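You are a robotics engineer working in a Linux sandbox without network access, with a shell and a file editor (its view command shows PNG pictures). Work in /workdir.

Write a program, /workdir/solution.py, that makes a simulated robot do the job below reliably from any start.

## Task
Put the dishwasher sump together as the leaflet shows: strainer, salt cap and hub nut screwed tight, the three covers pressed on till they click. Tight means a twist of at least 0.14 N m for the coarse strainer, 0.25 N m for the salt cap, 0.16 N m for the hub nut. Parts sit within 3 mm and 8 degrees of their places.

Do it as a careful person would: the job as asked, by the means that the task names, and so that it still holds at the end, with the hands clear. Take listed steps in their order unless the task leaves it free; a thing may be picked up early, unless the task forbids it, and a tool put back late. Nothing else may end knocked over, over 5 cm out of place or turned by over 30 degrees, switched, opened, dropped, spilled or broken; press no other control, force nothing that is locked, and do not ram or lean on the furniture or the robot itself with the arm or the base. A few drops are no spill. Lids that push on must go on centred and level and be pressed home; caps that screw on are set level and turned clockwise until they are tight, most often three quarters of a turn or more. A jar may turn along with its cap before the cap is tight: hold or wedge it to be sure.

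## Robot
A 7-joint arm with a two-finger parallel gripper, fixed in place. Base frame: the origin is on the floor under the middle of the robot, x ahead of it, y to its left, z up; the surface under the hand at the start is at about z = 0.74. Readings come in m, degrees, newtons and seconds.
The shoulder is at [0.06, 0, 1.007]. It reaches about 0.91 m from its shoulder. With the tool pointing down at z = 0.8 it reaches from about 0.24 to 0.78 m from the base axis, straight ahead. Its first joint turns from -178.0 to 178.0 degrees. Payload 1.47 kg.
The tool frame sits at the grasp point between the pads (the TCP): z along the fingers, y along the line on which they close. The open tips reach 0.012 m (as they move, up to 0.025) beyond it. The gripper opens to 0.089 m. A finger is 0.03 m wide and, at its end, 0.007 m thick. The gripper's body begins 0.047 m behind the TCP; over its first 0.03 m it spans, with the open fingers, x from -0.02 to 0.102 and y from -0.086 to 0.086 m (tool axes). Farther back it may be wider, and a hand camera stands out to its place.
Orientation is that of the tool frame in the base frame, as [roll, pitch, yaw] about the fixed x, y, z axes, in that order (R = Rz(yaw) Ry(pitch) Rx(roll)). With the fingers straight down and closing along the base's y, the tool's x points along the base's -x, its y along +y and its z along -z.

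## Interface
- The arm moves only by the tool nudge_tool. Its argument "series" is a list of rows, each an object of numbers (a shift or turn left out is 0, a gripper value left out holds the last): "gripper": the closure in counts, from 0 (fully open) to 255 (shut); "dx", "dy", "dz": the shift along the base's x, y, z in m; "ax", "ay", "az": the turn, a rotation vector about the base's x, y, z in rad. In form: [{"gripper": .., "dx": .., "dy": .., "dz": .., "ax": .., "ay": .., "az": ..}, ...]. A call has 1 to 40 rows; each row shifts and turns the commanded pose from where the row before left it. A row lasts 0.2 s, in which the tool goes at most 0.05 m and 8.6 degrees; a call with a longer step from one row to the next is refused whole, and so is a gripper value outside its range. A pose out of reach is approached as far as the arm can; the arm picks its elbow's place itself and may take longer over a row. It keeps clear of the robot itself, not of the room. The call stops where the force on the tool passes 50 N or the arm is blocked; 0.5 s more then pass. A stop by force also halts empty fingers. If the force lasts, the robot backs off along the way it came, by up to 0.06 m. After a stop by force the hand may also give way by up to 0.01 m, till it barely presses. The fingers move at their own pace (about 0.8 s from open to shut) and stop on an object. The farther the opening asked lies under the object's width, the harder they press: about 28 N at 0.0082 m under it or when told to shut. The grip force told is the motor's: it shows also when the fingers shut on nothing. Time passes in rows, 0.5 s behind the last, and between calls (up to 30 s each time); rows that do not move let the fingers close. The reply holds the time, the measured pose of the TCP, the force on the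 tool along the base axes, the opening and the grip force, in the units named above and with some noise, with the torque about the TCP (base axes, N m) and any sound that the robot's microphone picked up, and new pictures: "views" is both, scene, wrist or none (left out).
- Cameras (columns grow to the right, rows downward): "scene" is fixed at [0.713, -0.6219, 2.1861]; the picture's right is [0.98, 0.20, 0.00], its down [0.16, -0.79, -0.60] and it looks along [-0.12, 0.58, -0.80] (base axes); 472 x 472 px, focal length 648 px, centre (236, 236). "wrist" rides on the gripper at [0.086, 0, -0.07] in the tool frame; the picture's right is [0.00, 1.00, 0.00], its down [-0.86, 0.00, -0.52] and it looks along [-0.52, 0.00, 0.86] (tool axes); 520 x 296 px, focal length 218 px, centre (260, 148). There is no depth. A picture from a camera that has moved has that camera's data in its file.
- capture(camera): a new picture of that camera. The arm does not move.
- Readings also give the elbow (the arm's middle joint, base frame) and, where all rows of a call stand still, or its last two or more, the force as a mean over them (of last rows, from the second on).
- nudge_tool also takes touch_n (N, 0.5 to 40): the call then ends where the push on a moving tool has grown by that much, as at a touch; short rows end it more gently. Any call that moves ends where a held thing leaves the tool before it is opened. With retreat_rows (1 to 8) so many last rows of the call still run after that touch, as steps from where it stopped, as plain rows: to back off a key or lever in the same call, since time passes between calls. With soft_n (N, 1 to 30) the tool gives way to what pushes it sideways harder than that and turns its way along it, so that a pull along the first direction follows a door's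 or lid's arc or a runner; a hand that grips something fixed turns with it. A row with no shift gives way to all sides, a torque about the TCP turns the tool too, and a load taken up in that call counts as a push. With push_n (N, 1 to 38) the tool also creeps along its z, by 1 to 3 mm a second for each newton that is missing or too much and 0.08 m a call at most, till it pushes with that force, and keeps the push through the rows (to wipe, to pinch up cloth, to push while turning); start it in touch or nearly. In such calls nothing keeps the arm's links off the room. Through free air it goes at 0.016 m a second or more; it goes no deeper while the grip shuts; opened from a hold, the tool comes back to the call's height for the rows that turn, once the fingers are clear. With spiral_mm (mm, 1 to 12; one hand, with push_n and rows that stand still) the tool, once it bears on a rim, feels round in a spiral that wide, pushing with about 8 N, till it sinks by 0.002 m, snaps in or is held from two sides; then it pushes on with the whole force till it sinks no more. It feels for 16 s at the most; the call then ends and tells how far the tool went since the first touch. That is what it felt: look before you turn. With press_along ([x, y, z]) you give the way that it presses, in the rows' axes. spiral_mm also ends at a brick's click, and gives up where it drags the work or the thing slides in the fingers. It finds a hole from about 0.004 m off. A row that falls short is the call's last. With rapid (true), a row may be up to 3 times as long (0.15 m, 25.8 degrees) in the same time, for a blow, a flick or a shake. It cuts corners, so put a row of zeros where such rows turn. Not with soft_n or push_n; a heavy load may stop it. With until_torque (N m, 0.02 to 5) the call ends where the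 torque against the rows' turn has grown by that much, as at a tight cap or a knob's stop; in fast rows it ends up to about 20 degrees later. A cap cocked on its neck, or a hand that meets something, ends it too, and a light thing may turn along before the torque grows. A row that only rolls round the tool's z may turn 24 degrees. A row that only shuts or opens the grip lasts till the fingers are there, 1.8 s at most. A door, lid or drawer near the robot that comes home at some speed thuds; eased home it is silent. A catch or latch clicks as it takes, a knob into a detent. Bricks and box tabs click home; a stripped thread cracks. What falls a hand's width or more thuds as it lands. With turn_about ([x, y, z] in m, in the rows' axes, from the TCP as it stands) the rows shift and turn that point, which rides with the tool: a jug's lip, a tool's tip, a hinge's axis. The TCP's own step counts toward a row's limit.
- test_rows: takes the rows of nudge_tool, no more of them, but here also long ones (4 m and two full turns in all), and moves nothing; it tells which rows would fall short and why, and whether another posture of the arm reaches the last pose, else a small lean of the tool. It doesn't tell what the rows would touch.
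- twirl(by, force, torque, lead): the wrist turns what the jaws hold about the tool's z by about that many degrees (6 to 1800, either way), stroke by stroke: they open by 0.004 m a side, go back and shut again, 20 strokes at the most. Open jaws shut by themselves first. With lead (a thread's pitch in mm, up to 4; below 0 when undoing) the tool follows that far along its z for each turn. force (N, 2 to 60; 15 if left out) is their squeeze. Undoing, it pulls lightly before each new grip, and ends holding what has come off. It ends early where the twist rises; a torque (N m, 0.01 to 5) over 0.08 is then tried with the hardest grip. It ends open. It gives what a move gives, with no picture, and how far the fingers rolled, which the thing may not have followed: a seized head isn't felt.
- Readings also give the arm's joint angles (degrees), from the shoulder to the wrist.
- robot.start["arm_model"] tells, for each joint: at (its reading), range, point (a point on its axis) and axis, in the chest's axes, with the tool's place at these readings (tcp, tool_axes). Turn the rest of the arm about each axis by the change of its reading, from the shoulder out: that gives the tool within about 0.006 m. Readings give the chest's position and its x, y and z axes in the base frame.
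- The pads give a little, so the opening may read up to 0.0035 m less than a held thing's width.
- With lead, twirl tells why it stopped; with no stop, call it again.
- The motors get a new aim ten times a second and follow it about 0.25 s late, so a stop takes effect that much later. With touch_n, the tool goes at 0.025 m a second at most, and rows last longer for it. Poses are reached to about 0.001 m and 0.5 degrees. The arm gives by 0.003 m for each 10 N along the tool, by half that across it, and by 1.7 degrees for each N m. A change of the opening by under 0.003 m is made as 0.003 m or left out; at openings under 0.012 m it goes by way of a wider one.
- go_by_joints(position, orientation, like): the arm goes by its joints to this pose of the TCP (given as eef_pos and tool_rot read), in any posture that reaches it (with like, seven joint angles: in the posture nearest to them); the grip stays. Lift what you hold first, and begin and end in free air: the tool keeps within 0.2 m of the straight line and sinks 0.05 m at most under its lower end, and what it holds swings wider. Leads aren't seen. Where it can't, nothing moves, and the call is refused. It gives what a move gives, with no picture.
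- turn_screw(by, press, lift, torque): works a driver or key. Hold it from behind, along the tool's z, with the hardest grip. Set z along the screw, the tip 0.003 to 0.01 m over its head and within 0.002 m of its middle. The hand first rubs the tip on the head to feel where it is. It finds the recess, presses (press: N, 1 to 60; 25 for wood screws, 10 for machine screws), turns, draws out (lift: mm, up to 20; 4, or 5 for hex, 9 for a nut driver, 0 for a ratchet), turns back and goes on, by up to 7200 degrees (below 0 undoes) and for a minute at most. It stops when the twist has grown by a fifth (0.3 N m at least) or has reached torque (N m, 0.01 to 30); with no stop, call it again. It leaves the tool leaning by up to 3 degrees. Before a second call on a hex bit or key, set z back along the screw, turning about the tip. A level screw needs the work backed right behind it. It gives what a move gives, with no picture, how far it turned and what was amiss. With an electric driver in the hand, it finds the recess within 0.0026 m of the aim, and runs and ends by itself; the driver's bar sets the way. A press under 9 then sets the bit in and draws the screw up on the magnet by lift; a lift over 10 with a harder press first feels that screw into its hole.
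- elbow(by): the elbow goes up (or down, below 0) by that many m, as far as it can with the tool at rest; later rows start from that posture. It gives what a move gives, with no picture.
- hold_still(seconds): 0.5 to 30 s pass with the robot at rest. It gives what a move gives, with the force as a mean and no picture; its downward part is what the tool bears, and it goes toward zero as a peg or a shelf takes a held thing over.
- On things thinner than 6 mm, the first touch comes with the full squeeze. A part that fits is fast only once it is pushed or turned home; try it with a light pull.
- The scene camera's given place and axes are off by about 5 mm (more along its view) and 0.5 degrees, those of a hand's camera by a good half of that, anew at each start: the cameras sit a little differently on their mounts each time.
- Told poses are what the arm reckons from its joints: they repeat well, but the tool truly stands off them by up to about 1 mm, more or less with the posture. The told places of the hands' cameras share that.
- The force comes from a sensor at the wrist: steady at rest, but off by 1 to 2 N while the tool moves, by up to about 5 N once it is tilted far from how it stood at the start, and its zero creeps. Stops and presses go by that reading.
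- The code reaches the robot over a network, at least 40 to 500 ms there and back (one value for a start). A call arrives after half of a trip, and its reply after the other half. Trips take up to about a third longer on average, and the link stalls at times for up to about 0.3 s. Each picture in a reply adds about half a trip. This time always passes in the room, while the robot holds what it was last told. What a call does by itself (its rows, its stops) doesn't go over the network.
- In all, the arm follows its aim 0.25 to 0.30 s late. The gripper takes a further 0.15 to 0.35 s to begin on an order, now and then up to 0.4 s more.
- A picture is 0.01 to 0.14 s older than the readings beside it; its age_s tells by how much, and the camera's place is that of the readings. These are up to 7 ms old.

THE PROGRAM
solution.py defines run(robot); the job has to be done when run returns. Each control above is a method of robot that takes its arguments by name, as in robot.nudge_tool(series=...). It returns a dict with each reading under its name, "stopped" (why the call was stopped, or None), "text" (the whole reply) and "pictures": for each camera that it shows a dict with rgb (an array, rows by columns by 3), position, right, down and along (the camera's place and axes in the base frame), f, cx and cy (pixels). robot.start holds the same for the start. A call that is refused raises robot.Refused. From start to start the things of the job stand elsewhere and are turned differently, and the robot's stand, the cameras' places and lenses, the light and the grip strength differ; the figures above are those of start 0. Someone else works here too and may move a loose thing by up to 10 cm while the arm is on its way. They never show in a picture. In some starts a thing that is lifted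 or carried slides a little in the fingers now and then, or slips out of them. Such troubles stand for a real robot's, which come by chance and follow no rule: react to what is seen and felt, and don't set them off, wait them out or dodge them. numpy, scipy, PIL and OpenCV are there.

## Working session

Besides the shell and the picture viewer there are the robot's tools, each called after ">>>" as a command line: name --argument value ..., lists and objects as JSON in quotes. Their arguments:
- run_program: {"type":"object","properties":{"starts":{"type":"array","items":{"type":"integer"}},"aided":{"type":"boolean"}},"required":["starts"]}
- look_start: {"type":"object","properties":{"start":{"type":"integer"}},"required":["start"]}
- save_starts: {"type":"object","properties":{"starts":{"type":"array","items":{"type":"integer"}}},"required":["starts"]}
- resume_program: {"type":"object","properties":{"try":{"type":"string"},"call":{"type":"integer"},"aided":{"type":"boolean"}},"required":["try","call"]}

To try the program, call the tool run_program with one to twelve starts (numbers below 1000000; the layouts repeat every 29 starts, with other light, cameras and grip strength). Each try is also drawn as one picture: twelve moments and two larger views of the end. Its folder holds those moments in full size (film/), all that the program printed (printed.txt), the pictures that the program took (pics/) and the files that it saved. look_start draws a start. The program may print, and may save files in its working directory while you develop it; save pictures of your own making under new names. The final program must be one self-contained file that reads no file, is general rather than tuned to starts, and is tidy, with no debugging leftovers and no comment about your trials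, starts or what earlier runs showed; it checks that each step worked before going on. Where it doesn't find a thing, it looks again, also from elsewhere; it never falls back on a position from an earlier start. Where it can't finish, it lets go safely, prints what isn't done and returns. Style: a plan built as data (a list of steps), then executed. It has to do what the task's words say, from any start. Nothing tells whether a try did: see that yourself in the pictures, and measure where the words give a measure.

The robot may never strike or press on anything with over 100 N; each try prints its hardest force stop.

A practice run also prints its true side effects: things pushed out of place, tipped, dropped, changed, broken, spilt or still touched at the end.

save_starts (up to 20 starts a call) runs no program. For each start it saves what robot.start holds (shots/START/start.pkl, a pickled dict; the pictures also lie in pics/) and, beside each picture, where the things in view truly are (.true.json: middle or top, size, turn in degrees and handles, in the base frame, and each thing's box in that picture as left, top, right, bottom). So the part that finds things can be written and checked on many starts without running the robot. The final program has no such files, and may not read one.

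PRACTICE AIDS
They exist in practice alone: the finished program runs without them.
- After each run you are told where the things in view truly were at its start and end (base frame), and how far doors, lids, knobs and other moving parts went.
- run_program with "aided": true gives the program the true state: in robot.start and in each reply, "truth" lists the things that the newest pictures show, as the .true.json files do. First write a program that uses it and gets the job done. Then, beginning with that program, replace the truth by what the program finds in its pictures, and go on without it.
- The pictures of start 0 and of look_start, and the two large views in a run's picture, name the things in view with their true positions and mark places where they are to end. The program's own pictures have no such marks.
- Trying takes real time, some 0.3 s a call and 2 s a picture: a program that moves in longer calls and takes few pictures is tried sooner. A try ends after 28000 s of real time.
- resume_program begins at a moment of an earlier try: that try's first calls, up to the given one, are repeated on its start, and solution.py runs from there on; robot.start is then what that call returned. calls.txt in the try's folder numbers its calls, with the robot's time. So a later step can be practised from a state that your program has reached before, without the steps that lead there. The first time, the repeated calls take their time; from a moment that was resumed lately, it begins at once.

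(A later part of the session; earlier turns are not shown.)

```bash
cd /workdir && wc -l src/*.py && ls runs | tail -30
```

```text
  118 src/a_head.py
  203 src/b_shapes.py
   61 src/c_parts.py
  206 src/d_vision.py
  167 src/e_arm.py
   58 src/f_bench.py
  145 src/g_world.py
  142 src/h_grips.py
   56 src/i_pilot.py
  159 src/j_scout.py
  355 src/k_job.py
 1670 total
008_start30
008_start34
008_start36
008_start37
008_start41
008_start42
008_start47
008_start49
008_start54
008_start57
009_start2
009_start26
010_start2
011_start2
012_start14
012_start26
013_start26
014_start2
014_start26
015_start2
016_start2
017_start2
018_start2
019_start2
020_start2
021_start2
022_start2
022_start26
022_start48
022_start52
```

```bash
cd /workdir && cat src/k_job.py
```

```text
# ------------------------------------------------------------------ the job

@dataclass(frozen=True)
class Step:
    """A part for a seat, and how it is fixed there. Heights are of its foot over the plate, in mm: it enters
    the seat, is lowered to where it is set, and ends at rest. A thread has a lead (mm) and a twist (N m)."""
    part: Part
    seat: str
    fixing: str
    entry: float
    set: float
    rest: float
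    lead: float = 0
    twist: float = 0


class Hand:
    """Takes parts up and lets them go."""

    def __init__(self, arm, bench, pilot, scout, planner):
        self.arm, self.bench, self.pilot, self.scout, self.planner = arm, bench, pilot, scout, planner

    def approach(self, part, hold, reach):
        """Brings the open fingers over the part, and gives the pose in which to close them; None if it has moved."""
        before = self.bench.poses[part]
        ahead = reach.tool.into(before.out(part.shape.hub.hull))[:, 2].min()
        #DEV trace('plan', part.name, 'pitch', hold.pitch, hold.pose.p * 1000, hold.cost, reach.cost, reach.opening * 1000)
        self.pilot.travel(reach.tool @ Pose(Z * min(ahead - 0.04, -0.03)), Arm.FULL)
        if not self.scout.is_still_there(part, self.arm.view()):
            return None
        now = self.bench.poses[part]
        R = swing(before.axis, now.axis) @ reach.tool.R
        return Pose(now.p - R @ hold.pose.p, R)

    def grip(self, part, choose):
        """Closes the fingers on the part, in the way that choose gives for it as it lies."""
        arm, pilot = self.arm, self.pilot
        if part not in self.bench.poses:
            self.scout.seek(part)
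        hold, reach = choose()
        while (tool := self.approach(part, hold, reach)) is None:
            self.scout.seek(part)
            hold, reach = choose()
        arm.follow([Pose(tool.p + tool.axis * tool.into(arm.aim.p)[2], tool.R)], reach.opening)
        if not arm.follow([tool @ Pose(Z * 1.5 * MM * (part.shape.thin and hold.steady))], step=0.004, touch_n=4):
            if arm.pose.into(tool.p)[2] > 2 * MM:
                self.planner.failed.append(tool)
                raise Setback("the fingers met something")
            arm.shift(-tool.axis * max(0, tip_reach(hold.width) - tip_reach(reach.opening)))
        arm.fingers(0, look=True)
        #DEV trace('gripped', arm.pose.into(tool.p) * 1000, arm.opening * 1000, hold.width * 1000, arm.grip, arm.force)
        if not arm.holds_something or hold.steady and not -4 * MM < arm.opening - hold.width < 3 * MM:
            self.planner.failed.append(tool)
            raise Setback("the fingers did not close on it")
        off = (arm.pose.into(self.bench.poses.pop(part).p) - hold.pose.p) * [not part.soft, 0, 1]
        pilot.part, pilot.hold = part, Hold(hold.pose.shifted(off), hold.width, steady=hold.steady)
        self.scout.gauge()

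    def lift(self):
        """Lifts the part off, gently."""
        arm, start = self.arm, self.arm.aim
        if not any(arm.follow([start.shifted(0.016 * Z)], step=0.004, touch_n=10 if self.pilot.hold.steady else 20) for _ in range(3)):
            self.let_go(min(Arm.FULL, arm.opening + 0.014))
        if not arm.holds_something:
            self.planner.failed.append(start)
            raise Setback("it did not come up")

    def let_go(self, opening):
        pilot = self.pilot
        if pilot.part:
            self.bench.poses[pilot.part], self.scout.sights[pilot.part] = pilot.load, []
            pilot.part = pilot.hold = None
        self.arm.fingers(opening)

    def withdraw(self):
        """Draws the fingers back along themselves, opens them wide and looks."""
        arm = self.arm
        arm.follow([arm.chain.within_reach(arm.aim @ Pose(-0.03 * Z))], step=0.015)
        arm.follow([arm.chain.within_reach(arm.aim @ Pose(-0.025 * Z))], Arm.FULL, look=True)

    def set_aside(self):
        """Puts the held part down within easy reach."""
        arm, pilot, planner, part = self.arm, self.pilot, self.planner, self.pilot.part
        reach = planner.reach(part, pilot.hold, planner.spare_rests(part, True)) or planner.reach(part, pilot.hold, planner.spare_rests(part, False))
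        if reach is None:
            raise Setback("there is no place to put it down")
        pilot.travel(reach.tool.shifted(0.025 * Z))
        arm.shift(-0.034 * Z, step=0.002, touch_n=4)
        self.let_go(reach.opening)
        self.withdraw()

    def bear_down(self, most, done):
        """Presses straight down, harder and harder, eases off again, and tells whether that got it done."""
        arm, top, idle = self.arm, self.arm.pose.p[2], self.arm.force
        for _ in range(14):
            push = arm.force - idle
            if done() or push[2] > most or self.pilot.part and top - arm.pose.p[2] > 6 * MM:
                break
            arm.shift((0.25 * push * [1, 1, 0] - 2.5 * Z) * MM)
            #DEV trace('push', (arm.pose.p[2] - top) * 1000, arm.force, arm.sounds)
        success = done()
        arm.follow([arm.pose])
        return success


class Fitter:
    """Carries out the steps."""
    TRIES = 8

    def __init__(self, robot):
        self.arm, self.bench = Arm(robot), Bench(Sump())
        self.pilot, self.planner = Pilot(self.arm, self.bench), Planner(self.arm.chain, self.bench)
        self.scout = Scout(self.arm, self.bench, self.pilot)
        self.hand = Hand(self.arm, self.bench, self.pilot, self.scout, self.planner)
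        self.tight = False

    def rests(self, step):
        home = self.bench.seat(step.seat).shifted(Z * step.set * MM)
        yaws = span(180, 7.5)[1:] if step.part.shape.hub is step.part.shape else (0, 180)
        higher = (0, 3, 6) if step.fixing == "lay" and step.entry > step.set + 10 else (0,)
        return [(more / 3, home @ Pose(Z * more * MM, turn(Z, yaw))) for yaw in yaws for more in higher]

    def height(self, step, pose):
        return self.bench.seat(step.seat).into(pose.p)[2] / MM

    def sits(self, step, pose, highest):
        """Whether the pose is level on the seat, and not over this height."""
        x, y, z = self.bench.seat(step.seat).into(pose.p) / MM
        level = pose.tilt < 7 or isinstance(step.part.shape, Ball)
        return np.hypot(x, y) < 3 and level and step.rest - 4 < z < highest + 3

    def is_set(self, step):
        pose = self.bench.poses.get(step.part)
        return pose is not None and self.sits(step, pose, step.rest if step.fixing == "lay" else step.set)

    @staticmethod
    def is_handy(hold):
        return hold.steady and hold.pitch < 50

    def choose(self, step):
        """A grip with which to set the part in; else one with which to stand it or lay it within easy reach."""
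        planner, part = self.planner, step.part
        way = (planner.transfer(part, self.rests(step), 9, self.is_handy) or planner.transfer(part, planner.spare_rests(part, True))
               or planner.transfer(part, self.rests(step)) or planner.transfer(part, planner.spare_rests(part, False)))
        if way is None:
            self.scout.seek(part)
            raise Setback("there is no way to take it")
        return way

    def choose_straight(self, step):
        part = step.part
        way = self.planner.transfer(part, self.planner.as_it_lies(part, self.bench.poses[part]), suits=lambda hold: hold.pitch < 1)
        if way is None or not self.is_set(step):
            raise Setback("it cannot be taken from above")
        return way

    def fetch(self, step):
        """Gets the part into the hand in such a way that it can be set in, and gives that Reach."""
        for _ in range(5):
            if not self.pilot.part:
                self.hand.grip(step.part, lambda: self.choose(step))
                self.hand.lift()
            reach = self.is_handy(self.pilot.hold) and self.planner.reach(step.part, self.pilot.hold, self.rests(step))
            if reach:
                return reach
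            self.hand.set_aside()
            self.scout.seek(step.part)
        raise Setback("it cannot be taken the right way")

    def line_up(self, step):
        """Brings the part over its seat by eye, and gives the Reach for letting it go."""
        for _ in range(3):
            reach = self.fetch(step)
            home = reach.tool @ self.pilot.hold.pose
            self.pilot.travel(reach.tool.shifted(Z * (step.entry + 16 - self.height(step, home)) * MM))
            if not self.scout.gauge():
                break
        sump = self.scout.sight_sump()
        if sump is None:
            hover, before = self.arm.aim, self.bench.sump_pose
            self.scout.check_sump()
            if self.bench.sump_pose is not before:
                raise Setback("the sump has moved")
            self.pilot.travel(hover)
            self.scout.gauge()
        seat = (sump or self.bench.sump_pose).out(self.bench.sump.seat(step.seat))
        self.arm.follow([Pose(seat + Z * (step.entry + 4) * MM, home.R) @ self.pilot.hold.pose.inverse()], step=0.005)
        #DEV keep('over', name=step.part.name, seat=seat, load=self.pilot.load)
        return self.height(step, home), reach.opening

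    def set_in(self, step, low):
        """Lowers the part by touch, and feels round for the way in where it meets a rim."""
        arm, pilot = self.arm, self.pilot
        for attempt in range(3):
            arm.shift(Z * (low - 4 * (step.fixing != "lay") - self.height(step, pilot.load)) * MM, step=0.002, touch_n=4)
            height = self.height(step, pilot.load)
            #DEV trace('down', step.part.name, height, (pilot.load.p - self.bench.seat(step.seat).p)[:2] * 1000, arm.force)
            if not arm.holds_something:
                raise Setback("it slipped out of the fingers")
            if np.linalg.norm(self.bench.seat(step.seat).into(pilot.load.p)[:2]) > 4 * MM:
                break
            threaded_on = step.fixing == "lay" and height < step.entry - 3
            if height < low + 2.5 or threaded_on and attempt:
                return
            if threaded_on:
                arm.shift(0.7 * MM * unit(arm.force * [1, 1, 0]))
            elif attempt < 2:
                arm.send([{}] * 5, arm.aim, push_n=8, spiral_mm=3, press_along=[0, 0, -1])
        raise Setback("it does not go onto its seat")

    def tamp(self, step, gap, most, done):
        """Presses on top of the part with the fingertips this far apart, and tells whether that got it done."""
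        hold = Hold(Pose(Z * (tip_reach(gap) + step.part.shape.height), tool_axes(0)), gap)
        rest = self.bench.seat(step.seat).shifted(Z * step.rest * MM)
        reach = self.planner.reach(step.part, hold, self.planner.as_it_lies(step.part, rest))
        if reach is None:
            raise Setback("there is no way to press it")
        self.planner.failed.append(reach.tool)
        self.pilot.travel(reach.tool.shifted(0.028 * Z), gap)
        self.arm.shift(-0.031 * Z, step=0.002, touch_n=4)
        return self.hand.bear_down(most, lambda: done(self.height(step, self.arm.pose @ hold.pose)))

    def clicked(self, *_):
        return any("snap" in sound or "click" in sound for sound in self.arm.sounds)

    def lay(self, step, opening):
        self.hand.let_go(opening)

    def smooth(self, step, opening):
        """Lets the ring fall over its neck, and runs the fingertips down beside the neck till they feel it lie flat."""
        self.hand.let_go(opening)
        self.hand.withdraw()
        self.tamp(step, 0.046, 16, lambda height: height < step.rest + 1.5)

    def press(self, step, opening):
        """Presses the cover on: in the grip if it is held straight, else with the shut fingertips."""
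        if self.pilot.part and self.pilot.hold.pitch < 10:
            self.hand.bear_down(24, self.clicked)
        self.hand.let_go(opening)
        if not self.clicked():
            self.hand.withdraw()
            self.tamp(step, 0.004, 32, self.clicked)

    def screw(self, step, opening):
        """Turns the part clockwise till it is tight."""
        arm, pilot = self.arm, self.pilot
        if pilot.part and pilot.hold.pitch > 3:
            self.hand.let_go(opening)
            self.hand.withdraw()
        if not pilot.part:
            self.hand.grip(step.part, lambda: self.choose_straight(step))
        turns = (step.set - step.rest) / step.lead + 2
        for _ in range(int(np.ceil(turns / 2))):
            arm.twirl(by=720, force=20, torque=2 * step.twist, lead=step.lead)
            #DEV trace('twirled', self.height(step, pilot.load), arm.force)
            if arm.stopped:
                break
        self.tight = "torque asked" in (arm.stopped or "")
        #DEV if self.tight and EXPERIMENT: EXPERIMENT(self, step)
        self.hand.let_go(opening)

    def confirm(self, step):
        """Looks whether the part has ended where it belongs, from further sides if need be, and checks that it is fast."""
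        self.hand.withdraw()
        scout, seat, part = self.scout, self.bench.seat(step.seat), step.part
        heights = np.arange(step.rest - 2, step.entry + 3, 0.5) * MM
        pose = scout.on_seat(part, [self.arm.view()], seat, heights)
        if not (pose and self.sits(step, pose, step.rest)):
            scout.sights[part] = scout.look_about(seat.p + Z * step.rest * MM, 0.2)
            pose = scout.on_seat(part, scout.sights[part], seat, heights)
        if pose is None:
            scout.seek(part)
            raise Setback("it is not on its seat")
        self.bench.poses[part] = pose
        if not self.sits(step, pose, step.rest):
            raise Setback("it is not home")
        if step.fixing == "press" and not self.clicked() or step.fixing == "screw" and not self.tight:
            raise Setback("it is not fast")
        self.bench.poses[part] = Pose(seat.p + Z * step.rest * MM, swing(pose.axis, Z) @ pose.R)
        if step.fixing in ("press", "screw"):
            self.bench.sump.caps[step.seat] = part.shape, self.bench.sump.seat(step.seat) + Z * step.rest * MM

    def recover(self):
        """After a setback: backs the hand out, and looks for the part if it has lost it."""
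        arm, lost = self.arm, self.pilot.part
        if lost and arm.holds_something:
            arm.shift(0.02 * Z, step=0.004, touch_n=10)
            return
        self.hand.let_go(min(Arm.FULL, arm.opening + 0.014))
        self.hand.withdraw()
        if lost:
            self.scout.seek(lost)

    def carry_out(self, step):
        self.arm.sounds.clear()
        for attempt in range(self.TRIES):
            try:
                if attempt:
                    self.recover()
                opening = Arm.FULL
                if not self.is_set(step):
                    low, opening = self.line_up(step)
                    self.set_in(step, low)
                getattr(self, step.fixing)(step, opening)
                return self.confirm(step)
            except Setback as trouble:
                print(f"{step.part.name}: {trouble}")
                #DEV trace('SETBACK', step.part.name, trouble)
        raise Stuck(f"the {step.part.name} could not be fitted")

    def stand_clear(self):
        """Puts down what the hand still holds, and takes the hand up and away."""
        arm = self.arm
        if self.pilot.part and arm.holds_something:
            try:
                self.hand.set_aside()
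            except Setback:
                arm.shift(-0.2 * Z, step=0.004, touch_n=4)
        self.hand.let_go(Arm.FULL)
        arm.follow([self.pilot.raised(arm.aim, 1.02)], touch_n=10)


PLAN = [
    Step(IMPELLER, "pump", "lay", entry=21, set=1, rest=0),
    Step(FLOAT, "float", "lay", entry=30, set=1, rest=0),
    Step(BALL, "valve", "lay", entry=8, set=3, rest=0),
    Step(PUMP_COVER, "pump", "press", entry=24, set=1.5, rest=0),
    Step(DOME, "float", "press", entry=30, set=1.5, rest=0),
    Step(VALVE_CAP, "valve", "press", entry=20, set=1.5, rest=0),
    Step(SEAL, "salt", "smooth", entry=15.2, set=16, rest=0),
    Step(MESH, "filter", "lay", entry=13, set=1, rest=0),
    Step(SALT_CAP, "salt", "screw", entry=15.2, set=10, rest=4, lead=2, twist=0.25),
    Step(STRAINER, "filter", "screw", entry=38, set=5, rest=1, lead=4, twist=0.14),
    Step(BEARING, "tower", "lay", entry=104, set=64.5, rest=63.5),
    Step(SPRAY_ARM, "tower", "lay", entry=104, set=69.5, rest=68.5),
    Step(WASHER, "tower", "lay", entry=104, set=88.5, rest=86.5),
    Step(NUT, "tower", "screw", entry=104, set=102, rest=89.5, lead=2, twist=0.16),
]


def run(robot):
    fitter, todo = Fitter(robot), list(PLAN)
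    try:
        #DEV todo = todo[resume(fitter) or 0:]
        fitter.scout.survey([step.part for step in PLAN])
        while todo:
            #DEV checkpoint(fitter, PLAN.index(todo[0]))
            fitter.carry_out(todo[0])
            todo.pop(0)
    except (Setback, Stuck) as trouble:
        print(f"Stopped, as {trouble}. Not done: {', '.join(step.part.name for step in todo)}.")
        #DEV trace('STUCK', trouble)
    fitter.stand_clear()
```

```bash
cd /workdir && cat src/a_head.py src/b_shapes.py src/c_parts.py
```

```text
"""Assembles the dishwasher sump in the order of its leaflet.

The hand camera is calibrated on the sump, and each part is found by fitting its outline to the
pictures. It is then gripped, measured in the hand, set in by touch, fastened and checked.
Lengths are in m and angles in degrees; tables of shapes are in mm.
"""
from dataclasses import dataclass, field
from functools import cache

import cv2
import numpy as np
from scipy import ndimage
from scipy.spatial import ConvexHull
from scipy.spatial.transform import Rotation

MM = 0.001
TABLE = 0.74
X, Y, Z = np.eye(3)


class Setback(Exception):
    """A step did not work out, and may be tried again."""


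class Stuck(Exception):
    """The job cannot be finished."""


# ------------------------------------------------------------------ geometry

def unit(v):
    return v / np.maximum(np.linalg.norm(v, axis=-1, keepdims=True), 1e-12)


def spin(vector):
    """The rotation matrix of a rotation vector in rad."""
    return cv2.Rodrigues(np.asarray(vector, float))[0]


def turn(axis, degrees):
    return spin(np.radians(degrees) * np.asarray(axis, float))


def rotation_vector(matrix):
    return Rotation.from_matrix(matrix).as_rotvec()


def angle_between(a, b):
    return float(np.degrees(np.arccos(np.clip(unit(a) @ unit(b), -1, 1))))


def swing(a, b):
    """The shortest rotation that takes direction a to direction b."""
    axis = np.cross(a, b)
    if np.linalg.norm(axis) < 1e-9:
        axis = np.cross(a, X if abs(a[0]) < 0.9 else Y)
    return turn(unit(axis), angle_between(a, b))


def heading(v):
    return float(np.degrees(np.arctan2(v[1], v[0])))


def wrap(degrees):
    return (degrees + 180) % 360 - 180


def grid(*axes):
    return np.stack(np.meshgrid(*axes, indexing="ij"), -1).reshape(-1, len(axes))


def span(half, step):
    return step * np.arange(-round(half / step), round(half / step) + 1)


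def flat_grid(half, step):
    return grid(span(half, step), span(half, step), [0.0])


@dataclass
class Pose:
    """A frame: its origin and its axes as columns."""
    p: np.ndarray
    R: np.ndarray = field(default_factory=lambda: np.eye(3))

    def __matmul__(self, other):
        return Pose(self.out(other.p), self.R @ other.R)

    def out(self, points):
        return np.asarray(points) @ self.R.T + self.p

    def into(self, points):
        return (np.asarray(points) - self.p) @ self.R

    def inverse(self):
        return Pose(-self.p @ self.R, self.R.T)

    def shifted(self, shift):
        return Pose(self.p + shift, self.R)

    @property
    def axis(self):
        return self.R[:, 2]

    @property
    def tilt(self):
        return angle_between(self.axis, Z)


def twist_between(a, b):
    """The angle by which two poses differ."""
    return float(np.degrees(np.linalg.norm(rotation_vector(a.R @ b.R.T))))


def tool_axes(yaw, lean=0.0):
    """Fingers down with the camera towards yaw; lean swings the fingertips that way."""
    return turn(Z, yaw) @ turn(Y, -lean) @ np.diag([1.0, -1.0, -1.0])


# ------------------------------------------------------------------ shapes
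# A shape gives, in its own frame, its distance to points and the edges that an eye sees of it:
# rows of point, tangent, weight and polarity (1: brighter inside a ring, -1: outside, 0: unknown).

def edge_rows(points, tangents, weight=1.0, polarity=0.0):
    n = len(points)
    return np.column_stack([points, np.broadcast_to(tangents, (n, 3)), np.full(n, weight), np.full(n, polarity)])


def ring_edges(radius, z, weight=1.0, polarity=0.0, centre=(0, 0), pitch=2.5 * MM):
    a = np.linspace(0, 2 * np.pi, max(12, int(2 * np.pi * radius / pitch)), endpoint=False)
    c, s, zero = np.cos(a), np.sin(a), np.zeros_like(a)
    points = np.column_stack([centre[0] + radius * c, centre[1] + radius * s, zero + z])
    return edge_rows(points, np.column_stack([-s, c, zero]), weight, polarity)


def line_edges(a, b, weight=1.0, polarity=0.0, pitch=2.5 * MM):
    a, b = np.asarray(a, float), np.asarray(b, float)
    n = max(1, int(np.linalg.norm(b - a) / pitch))
    return edge_rows(a + (np.arange(n)[:, None] + 0.5) / n * (b - a), unit(b - a), weight, polarity)


def outline_edges(corners, weight=1.0, polarity=0.0, pitch=2.5 * MM):
    return np.vstack([line_edges(a, b, weight, polarity, pitch) for a, b in zip(corners, np.roll(corners, -1, 0))])


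def rectangle(half_x, half_y, z):
    return np.array([[-half_x, -half_y, z], [half_x, -half_y, z], [half_x, half_y, z], [-half_x, half_y, z]])


def box_distance(points, low, high):
    d = np.maximum(np.asarray(low) - points, points - np.asarray(high))
    return np.linalg.norm(np.maximum(d, 0), axis=-1) + np.minimum(d.max(-1), 0)


class Lathe:
    """A body of revolution about z. Its profile runs from the foot, round the outside, to the top."""
    CELL, PAD = 0.25 * MM, 40 * MM
    least_tilt = 9

    def __init__(self, profile, rings=(), skin_from=0, vanes=None):
        self.profile = np.array(profile, float) * MM
        self.radius, self.height = self.profile.max(0)
        self.middle, self.foot = Z * self.height / 2, self.profile[self.profile[:, 1] == 0, 0].max()
        self.hub, self.thin, self.extent = self, bool(self.height < 6 * MM), np.hypot(self.radius, self.height / 2)
        rims = np.vstack([self.profile, np.reshape(vanes or (), (-1, 2)) * MM])
        self.hull = np.vstack([ring_edges(r, z, pitch=4 * MM)[:, :3] for r, z in rims if r > 0.4 * self.radius or not z])
        self.rings = np.vstack([ring_edges(r * MM, z * MM, *more) for r, z, *more in rings] or [np.zeros((0, 8))])
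        size = np.array([self.height + 2 * self.PAD, 2 * (self.radius + self.PAD)]) / self.CELL
        solid = np.zeros(size.astype(int), np.uint8)
        for side in (1, -1):
            corners = (self.profile * [side, 1] + [self.radius + self.PAD, self.PAD]) / self.CELL
            cv2.fillPoly(solid, [corners.round().astype(np.int32)], 1)
        self.field = (cv2.distanceTransform(1 - solid, cv2.DIST_L2, 5) - cv2.distanceTransform(solid, cv2.DIST_L2, 5)) * self.CELL
        inside = np.random.default_rng(0).uniform([-self.radius, -self.radius, skin_from * MM], [self.radius, self.radius, self.height], (1500, 3))
        self.skin = inside[Lathe.distance(self, inside) < -1.2 * MM][:20]

    def distance(self, points):
        r, z = np.hypot(points[..., 0], points[..., 1]), points[..., 2]
        row = np.clip((z + self.PAD) / self.CELL + 0.5, 0, self.field.shape[0] - 1).astype(int)
        column = np.minimum((r + self.radius + self.PAD) / self.CELL + 0.5, self.field.shape[1] - 1).astype(int)
        return np.maximum(self.field[row, column], np.maximum(r - self.radius, np.abs(z - self.height / 2) - self.height / 2))

    def limbs(self, eye):
        """The lines along which the flanks turn away from the eye."""
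        lines = [np.zeros((0, 8))]
        for (r0, z0), (r1, z1) in zip(self.profile, self.profile[1:]):
            if z1 - z0 < 5 * MM:
                continue
            cosine = (r0 + (r1 - r0) / (z1 - z0) * (eye[2] - z0)) / max(np.hypot(eye[0], eye[1]), 1e-9)
            if abs(cosine) < 1:
                for side in (1, -1):
                    a = np.arctan2(eye[1], eye[0]) + side * np.arccos(cosine)
                    out = np.array([np.cos(a), np.sin(a), 0])
                    lines.append(line_edges(r0 * out + z0 * Z, r1 * out + z1 * Z))
        return np.vstack(lines)

    def in_sight(self, points, eye):
        steps = np.array([1.5, 3, 5, 7.5, 10, 13, 16, 20, 24, 28, 33, 38, 44, 50])[:, None, None] * MM
        return self.distance(points + steps * unit(eye - points)).min(0) > -0.55 * MM

    def edges(self, eye):
        rows = np.vstack([self.rings, self.limbs(eye)])
        return rows[self.in_sight(rows[:, :3], eye)]

    def topples(self):
        """The tilts, other than upright, at which it can lie."""
        outline = np.vstack([self.profile, self.profile * [-1, 1]])
        outline = outline[ConvexHull(outline).vertices]
        sides = np.roll(outline, -1, 0) - outline
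        most = 180 if len(self.profile) > 4 else 90
        return [tilt for side in sides if np.linalg.norm(side) > 12 * MM and 45 < (tilt := heading(side) % 360) <= most]


class Ball(Lathe):
    least_tilt = 180

    def __init__(self, radius):
        super().__init__([(radius * np.sin(a), radius * (1 - np.cos(a))) for a in np.linspace(0, np.pi, 13)])

    def edges(self, eye):
        away = np.linalg.norm(eye - self.middle)
        rows = ring_edges(self.radius * np.sqrt(1 - (self.radius / away) ** 2), self.radius ** 2 / away, pitch=1.5 * MM)
        R = swing(Z, unit(eye - self.middle))
        return np.column_stack([rows[:, :3] @ R.T + self.middle, rows[:, 3:6] @ R.T, rows[:, 6:]])


class Winged(Lathe):
    """A hub with two tapered wings along x; a wing is (root x, half width, tip x, half width, bottom, top)."""
    least_tilt = 2.5

    def __init__(self, profile, rings, wing):
        super().__init__(profile, rings)
        self.wing = x0, w0, x1, w1, bottom, top = np.array(wing, float) * MM
        lines = [line_edges([i * x0, j * w0, top], [i * x1, j * w1, top], pitch=5 * MM) for i in (1, -1) for j in (1, -1)]
        for i in (1, -1):
            tip = ring_edges(w1, top, centre=(i * x1, 0))
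            lines.append(tip[i * tip[:, 0] > x1])
        self.outline, self.hub, self.extent = np.vstack(lines), Lathe(profile, rings), x1 + w1
        self.hull = np.vstack([self.hull, self.outline[:, :3], self.outline[:, :3] - Z * (top - bottom)])
        self.skin = grid(np.linspace(x0, x1, 5), [-5 * MM, 5 * MM], [top])
        self.skin = np.vstack([self.skin, self.skin * [-1, 1, 1]])

    def distance(self, points):
        x0, w0, x1, w1, bottom, top = self.wing
        x = np.abs(points[..., 0])
        flat = np.hypot(x - np.clip(x, x0, x1), points[..., 1]) - np.interp(x, [x0, x1], [w0, w1])
        wing = np.maximum(flat, np.maximum(bottom - points[..., 2], points[..., 2] - top))
        return np.minimum(super().distance(points), np.maximum(wing, 0.6 * x0 - x))

    def edges(self, eye):
        return np.vstack([super().edges(eye), self.outline])


class Board:
    """A parts board with its knobs, each (x, y, radius, height): a nest for the ball, or pegs for the rings."""
    HALF, THICK = (0.12, 0.14), 0.012
    NEST, PEGS = [(-80, -95, 12, 5)], [(-75.4, -95, 26, 9), (-75.4, -95, 21, 12), (7.7, -95, 16, 9), (7.7, 0, 13, 9)]

    def __init__(self, knobs=()):
        self.knobs = np.reshape(knobs, (-1, 4)) * MM

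    def distance(self, points):
        d = box_distance(points, [-self.HALF[0], -self.HALF[1], -0.02], [*self.HALF, self.THICK])
        for x, y, radius, height in self.knobs:
            d = np.minimum(d, np.maximum(np.hypot(points[..., 0] - x, points[..., 1] - y) - radius, points[..., 2] - self.THICK - height))
        return d

    def edges(self, eye):
        return outline_edges(rectangle(*self.HALF, self.THICK), pitch=10 * MM)


class Leaflet:
    """A card that leans back on its stand; the origin is in the middle of its lower edge."""
    HALF, DEPTH, HEIGHT, LEAN = 0.21, 0.193, 0.265, 28.0

    def distance(self, points):
        face = turn(X, -self.LEAN) @ -Y
        return np.maximum(box_distance(points, [-self.HALF, 0, 0], [self.HALF, self.DEPTH, self.HEIGHT]), points @ face)

    def edges(self, eye):
        top = np.array([0, np.tan(np.radians(self.LEAN)), 1]) * self.HEIGHT
        corners = np.array([-self.HALF * X, self.HALF * X, self.HALF * X + top, -self.HALF * X + top])
        return outline_edges(corners, polarity=1, pitch=10 * MM)


class Sump:
    """The plate with its collars and its tower; the origin is on the table under its middle."""
    HALF, PLATE = (0.15, 0.105), 0.038
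    SEATS = {"filter": (-100, -50), "pump": (0, -58), "salt": (100, -50), "valve": (-100, 60), "float": (100, 60), "tower": (0, 35)}
    COLLARS = {"filter": (28.5, 26, 13), "pump": (23.8, 21.5, 6), "salt": (21.5, 18.7, 15.2), "valve": (13.2, 10.7, 8), "float": (21.9, 19.7, 6)}
    PINS = {"pump": 21, "float": 30}
    TOWER = [(0, 0), (20, 0), (15, 63.5), (8, 63.5), (8, 88), (6, 94), (5, 104), (0, 104)]

    def __init__(self):
        self.caps = {}
        self.posts = [(name, Lathe([(i, 0), (o, 0), (o, h), (i, h)])) for name, (o, i, h) in self.COLLARS.items()]
        self.posts += [(name, Lathe([(0, 0), (3, 0), (3, h), (0, h)])) for name, h in self.PINS.items()]
        self.posts.append(("tower", Lathe(self.TOWER)))

    def seat(self, name):
        return np.array([*self.SEATS[name], 0]) * MM + Z * self.PLATE

    def distance(self, points):
        d = box_distance(points, [-self.HALF[0], -self.HALF[1], 0], [*self.HALF, self.PLATE])
        near = d < 0.15
        close = points[near]
        d[near] = np.min([d[near]] + [post.distance(close - self.seat(name)) for name, post in self.posts], 0)
        return d

    def edges(self, eye):
        """The rims of the open collars, and the caps that are fast on the others."""
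        rows = []
        for name, (outer, inner, height) in self.COLLARS.items():
            if name in self.caps:
                shape, foot = self.caps[name]
                rows.append(shape.edges(eye - foot) + [*foot, 0, 0, 0, 0, 0])
            else:
                x, y, z = self.seat(name) + Z * height * MM
                rows += [ring_edges(outer * MM, z, 1, 1, (x, y), 4 * MM), ring_edges(inner * MM, z, 1, -1, (x, y), 4 * MM)]
        return np.vstack(rows)


# ------------------------------------------------------------------ the parts

@dataclass(frozen=True)
class Paint:
    """A range of colours: from a pale to a rich tint, each as (warm, green), and of brightness against the sump's."""
    pale: tuple
    rich: tuple
    spread: float
    darkest: float = 0.15
    brightest: float = 9.0

    def likeness(self, colour):
        along, tint = np.float32(self.rich) - np.float32(self.pale), colour[..., 1:] - np.float32(self.pale)
        off = tint - np.clip(tint @ along / (along @ along), 0, 1)[..., None] * along
        bright = np.minimum(colour[..., 0] / self.darkest, self.brightest / colour[..., 0])
        return np.exp(-(off[..., 0] ** 2 + off[..., 1] ** 2) / self.spread ** 2) * np.clip(4 * bright - 3, 0, 1)


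@dataclass(eq=False)
class Part:
    """Its bands are where the fingers may take it, as (radius, from z, to z)."""
    name: str
    shape: Lathe
    paint: Paint
    bands: list
    soft: bool = False


def tube(outer, inner, height):
    rings = [(outer - 0.2, height), (outer, 0.5, 0.6), (inner, height - 0.2), (inner, 0.6, 0.4)]
    return Lathe([(inner, 0), (outer, 0), (outer, height), (inner, height)], rings)


def cap(outer, height, foot=0.6, **more):
    return Lathe([(0, 0), (outer, 0), (outer, height), (0, height)], [(outer - 0.4, height - 0.1), (outer - 0.3, 0.6, foot)], **more)


WOOD = Paint((0.42, 0), (0.7, 0), 0.05, 0.5)
IMPELLER = Part("pump impeller",
                Lathe([(4.4, 0), (20, 0), (20, 2.7), (8.4, 2.7), (8.4, 24), (4.4, 24)],
                      [(20, 0.5, 0.5), (19.9, 2.7, 0.6), (8.4, 24, 2), (4.4, 23.5, 3)], vanes=(19.5, 13)),
                Paint((0.04, 0), (0.28, 0), 0.04, 0.55), [(8.4, 13, 24)])
FLOAT = Part("flood float", tube(18, 4.3, 22), Paint((0.95, -0.02), (1.9, -0.04), 0.12), [(18, 0, 22)])
BALL = Part("valve ball", Ball(10), Paint((0.75, 0.17), (1.8, 0.41), 0.09), [(10, 9, 11)])
PUMP_COVER = Part("pump cover", cap(28.5, 31), Paint((0, 0), (0.4, 0), 0.07, 0.05, 0.8), [(28.5, 0, 31)])
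DOME = Part("float dome", cap(26.7, 40, 0.25, skin_from=36), Paint((0, 0.033), (0.19, -0.001), 0.018, 0.8), [(26.5, 8, 40)])
VALVE_CAP = Part("valve cap", cap(18, 28), Paint((0.55, -0.3), (1.4, -0.78), 0.14), [(18, 0, 28)])
SEAL = Part("salt cap seal", tube(28, 22.3, 4), Paint((0, 0), (0.7, 0), 0.08, 0.05, 0.7), [], soft=True)
MESH = Part("mesh filter", tube(25, 21.3, 38), Paint((0, 0), (0.27, 0), 0.05, 0.25, 1.5), [(25, 8, 38)])
SALT_CAP = Part("salt cap", cap(28, 22), Paint((-0.02, 0.18), (-0.04, 0.6), 0.11), [(28, 0, 22)])
STRAINER = Part("coarse strainer",
                Lathe([(0, 0), (20.5, 0), (20.5, 38), (25, 38), (25, 42), (16.7, 42), (16.7, 56), (0, 56)],
                      [(20.4, 0.3), (16, 0), (24.9, 38, 0.6), (24.8, 41.7), (16.4, 55.8), (16.7, 42, 0.3)]),
                Paint((-0.22, 0.19), (-0.9, 0.72), 0.14, 0.05), [(16.7, 42, 56), (20.5, 0, 38)])
BEARING = Part("bearing ring", tube(19, 9, 5), Paint((0, 0), (0.2, 0), 0.04, 1.6), [(19, 0, 5)])
SPRAY_ARM = Part("spray arm", Winged([(9, 0), (22, 0), (22, 18), (9, 18)], [(21.9, 17.8, 0.6), (9, 17.9, 2)], (22, 16.3, 118, 10, 6, 15.5)),
                 Paint((-0.04, 0), (0.035, 0), 0.025, 0.9), [(22, 0, 18)])
WASHER = Part("thrust washer", tube(15, 8.4, 3), Paint((0.7, 0.11), (2.1, 0.4), 0.07), [(15, 0, 3)])
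NUT = Part("hub nut", cap(18, 20), Paint((-0.3, 0.04), (-1.0, 0.12), 0.11), [(18, 0, 20)])
#DEV PARTS = [IMPELLER, FLOAT, BALL, PUMP_COVER, DOME, VALVE_CAP, SEAL, MESH, SALT_CAP, STRAINER, BEARING, SPRAY_ARM, WASHER, NUT]
```

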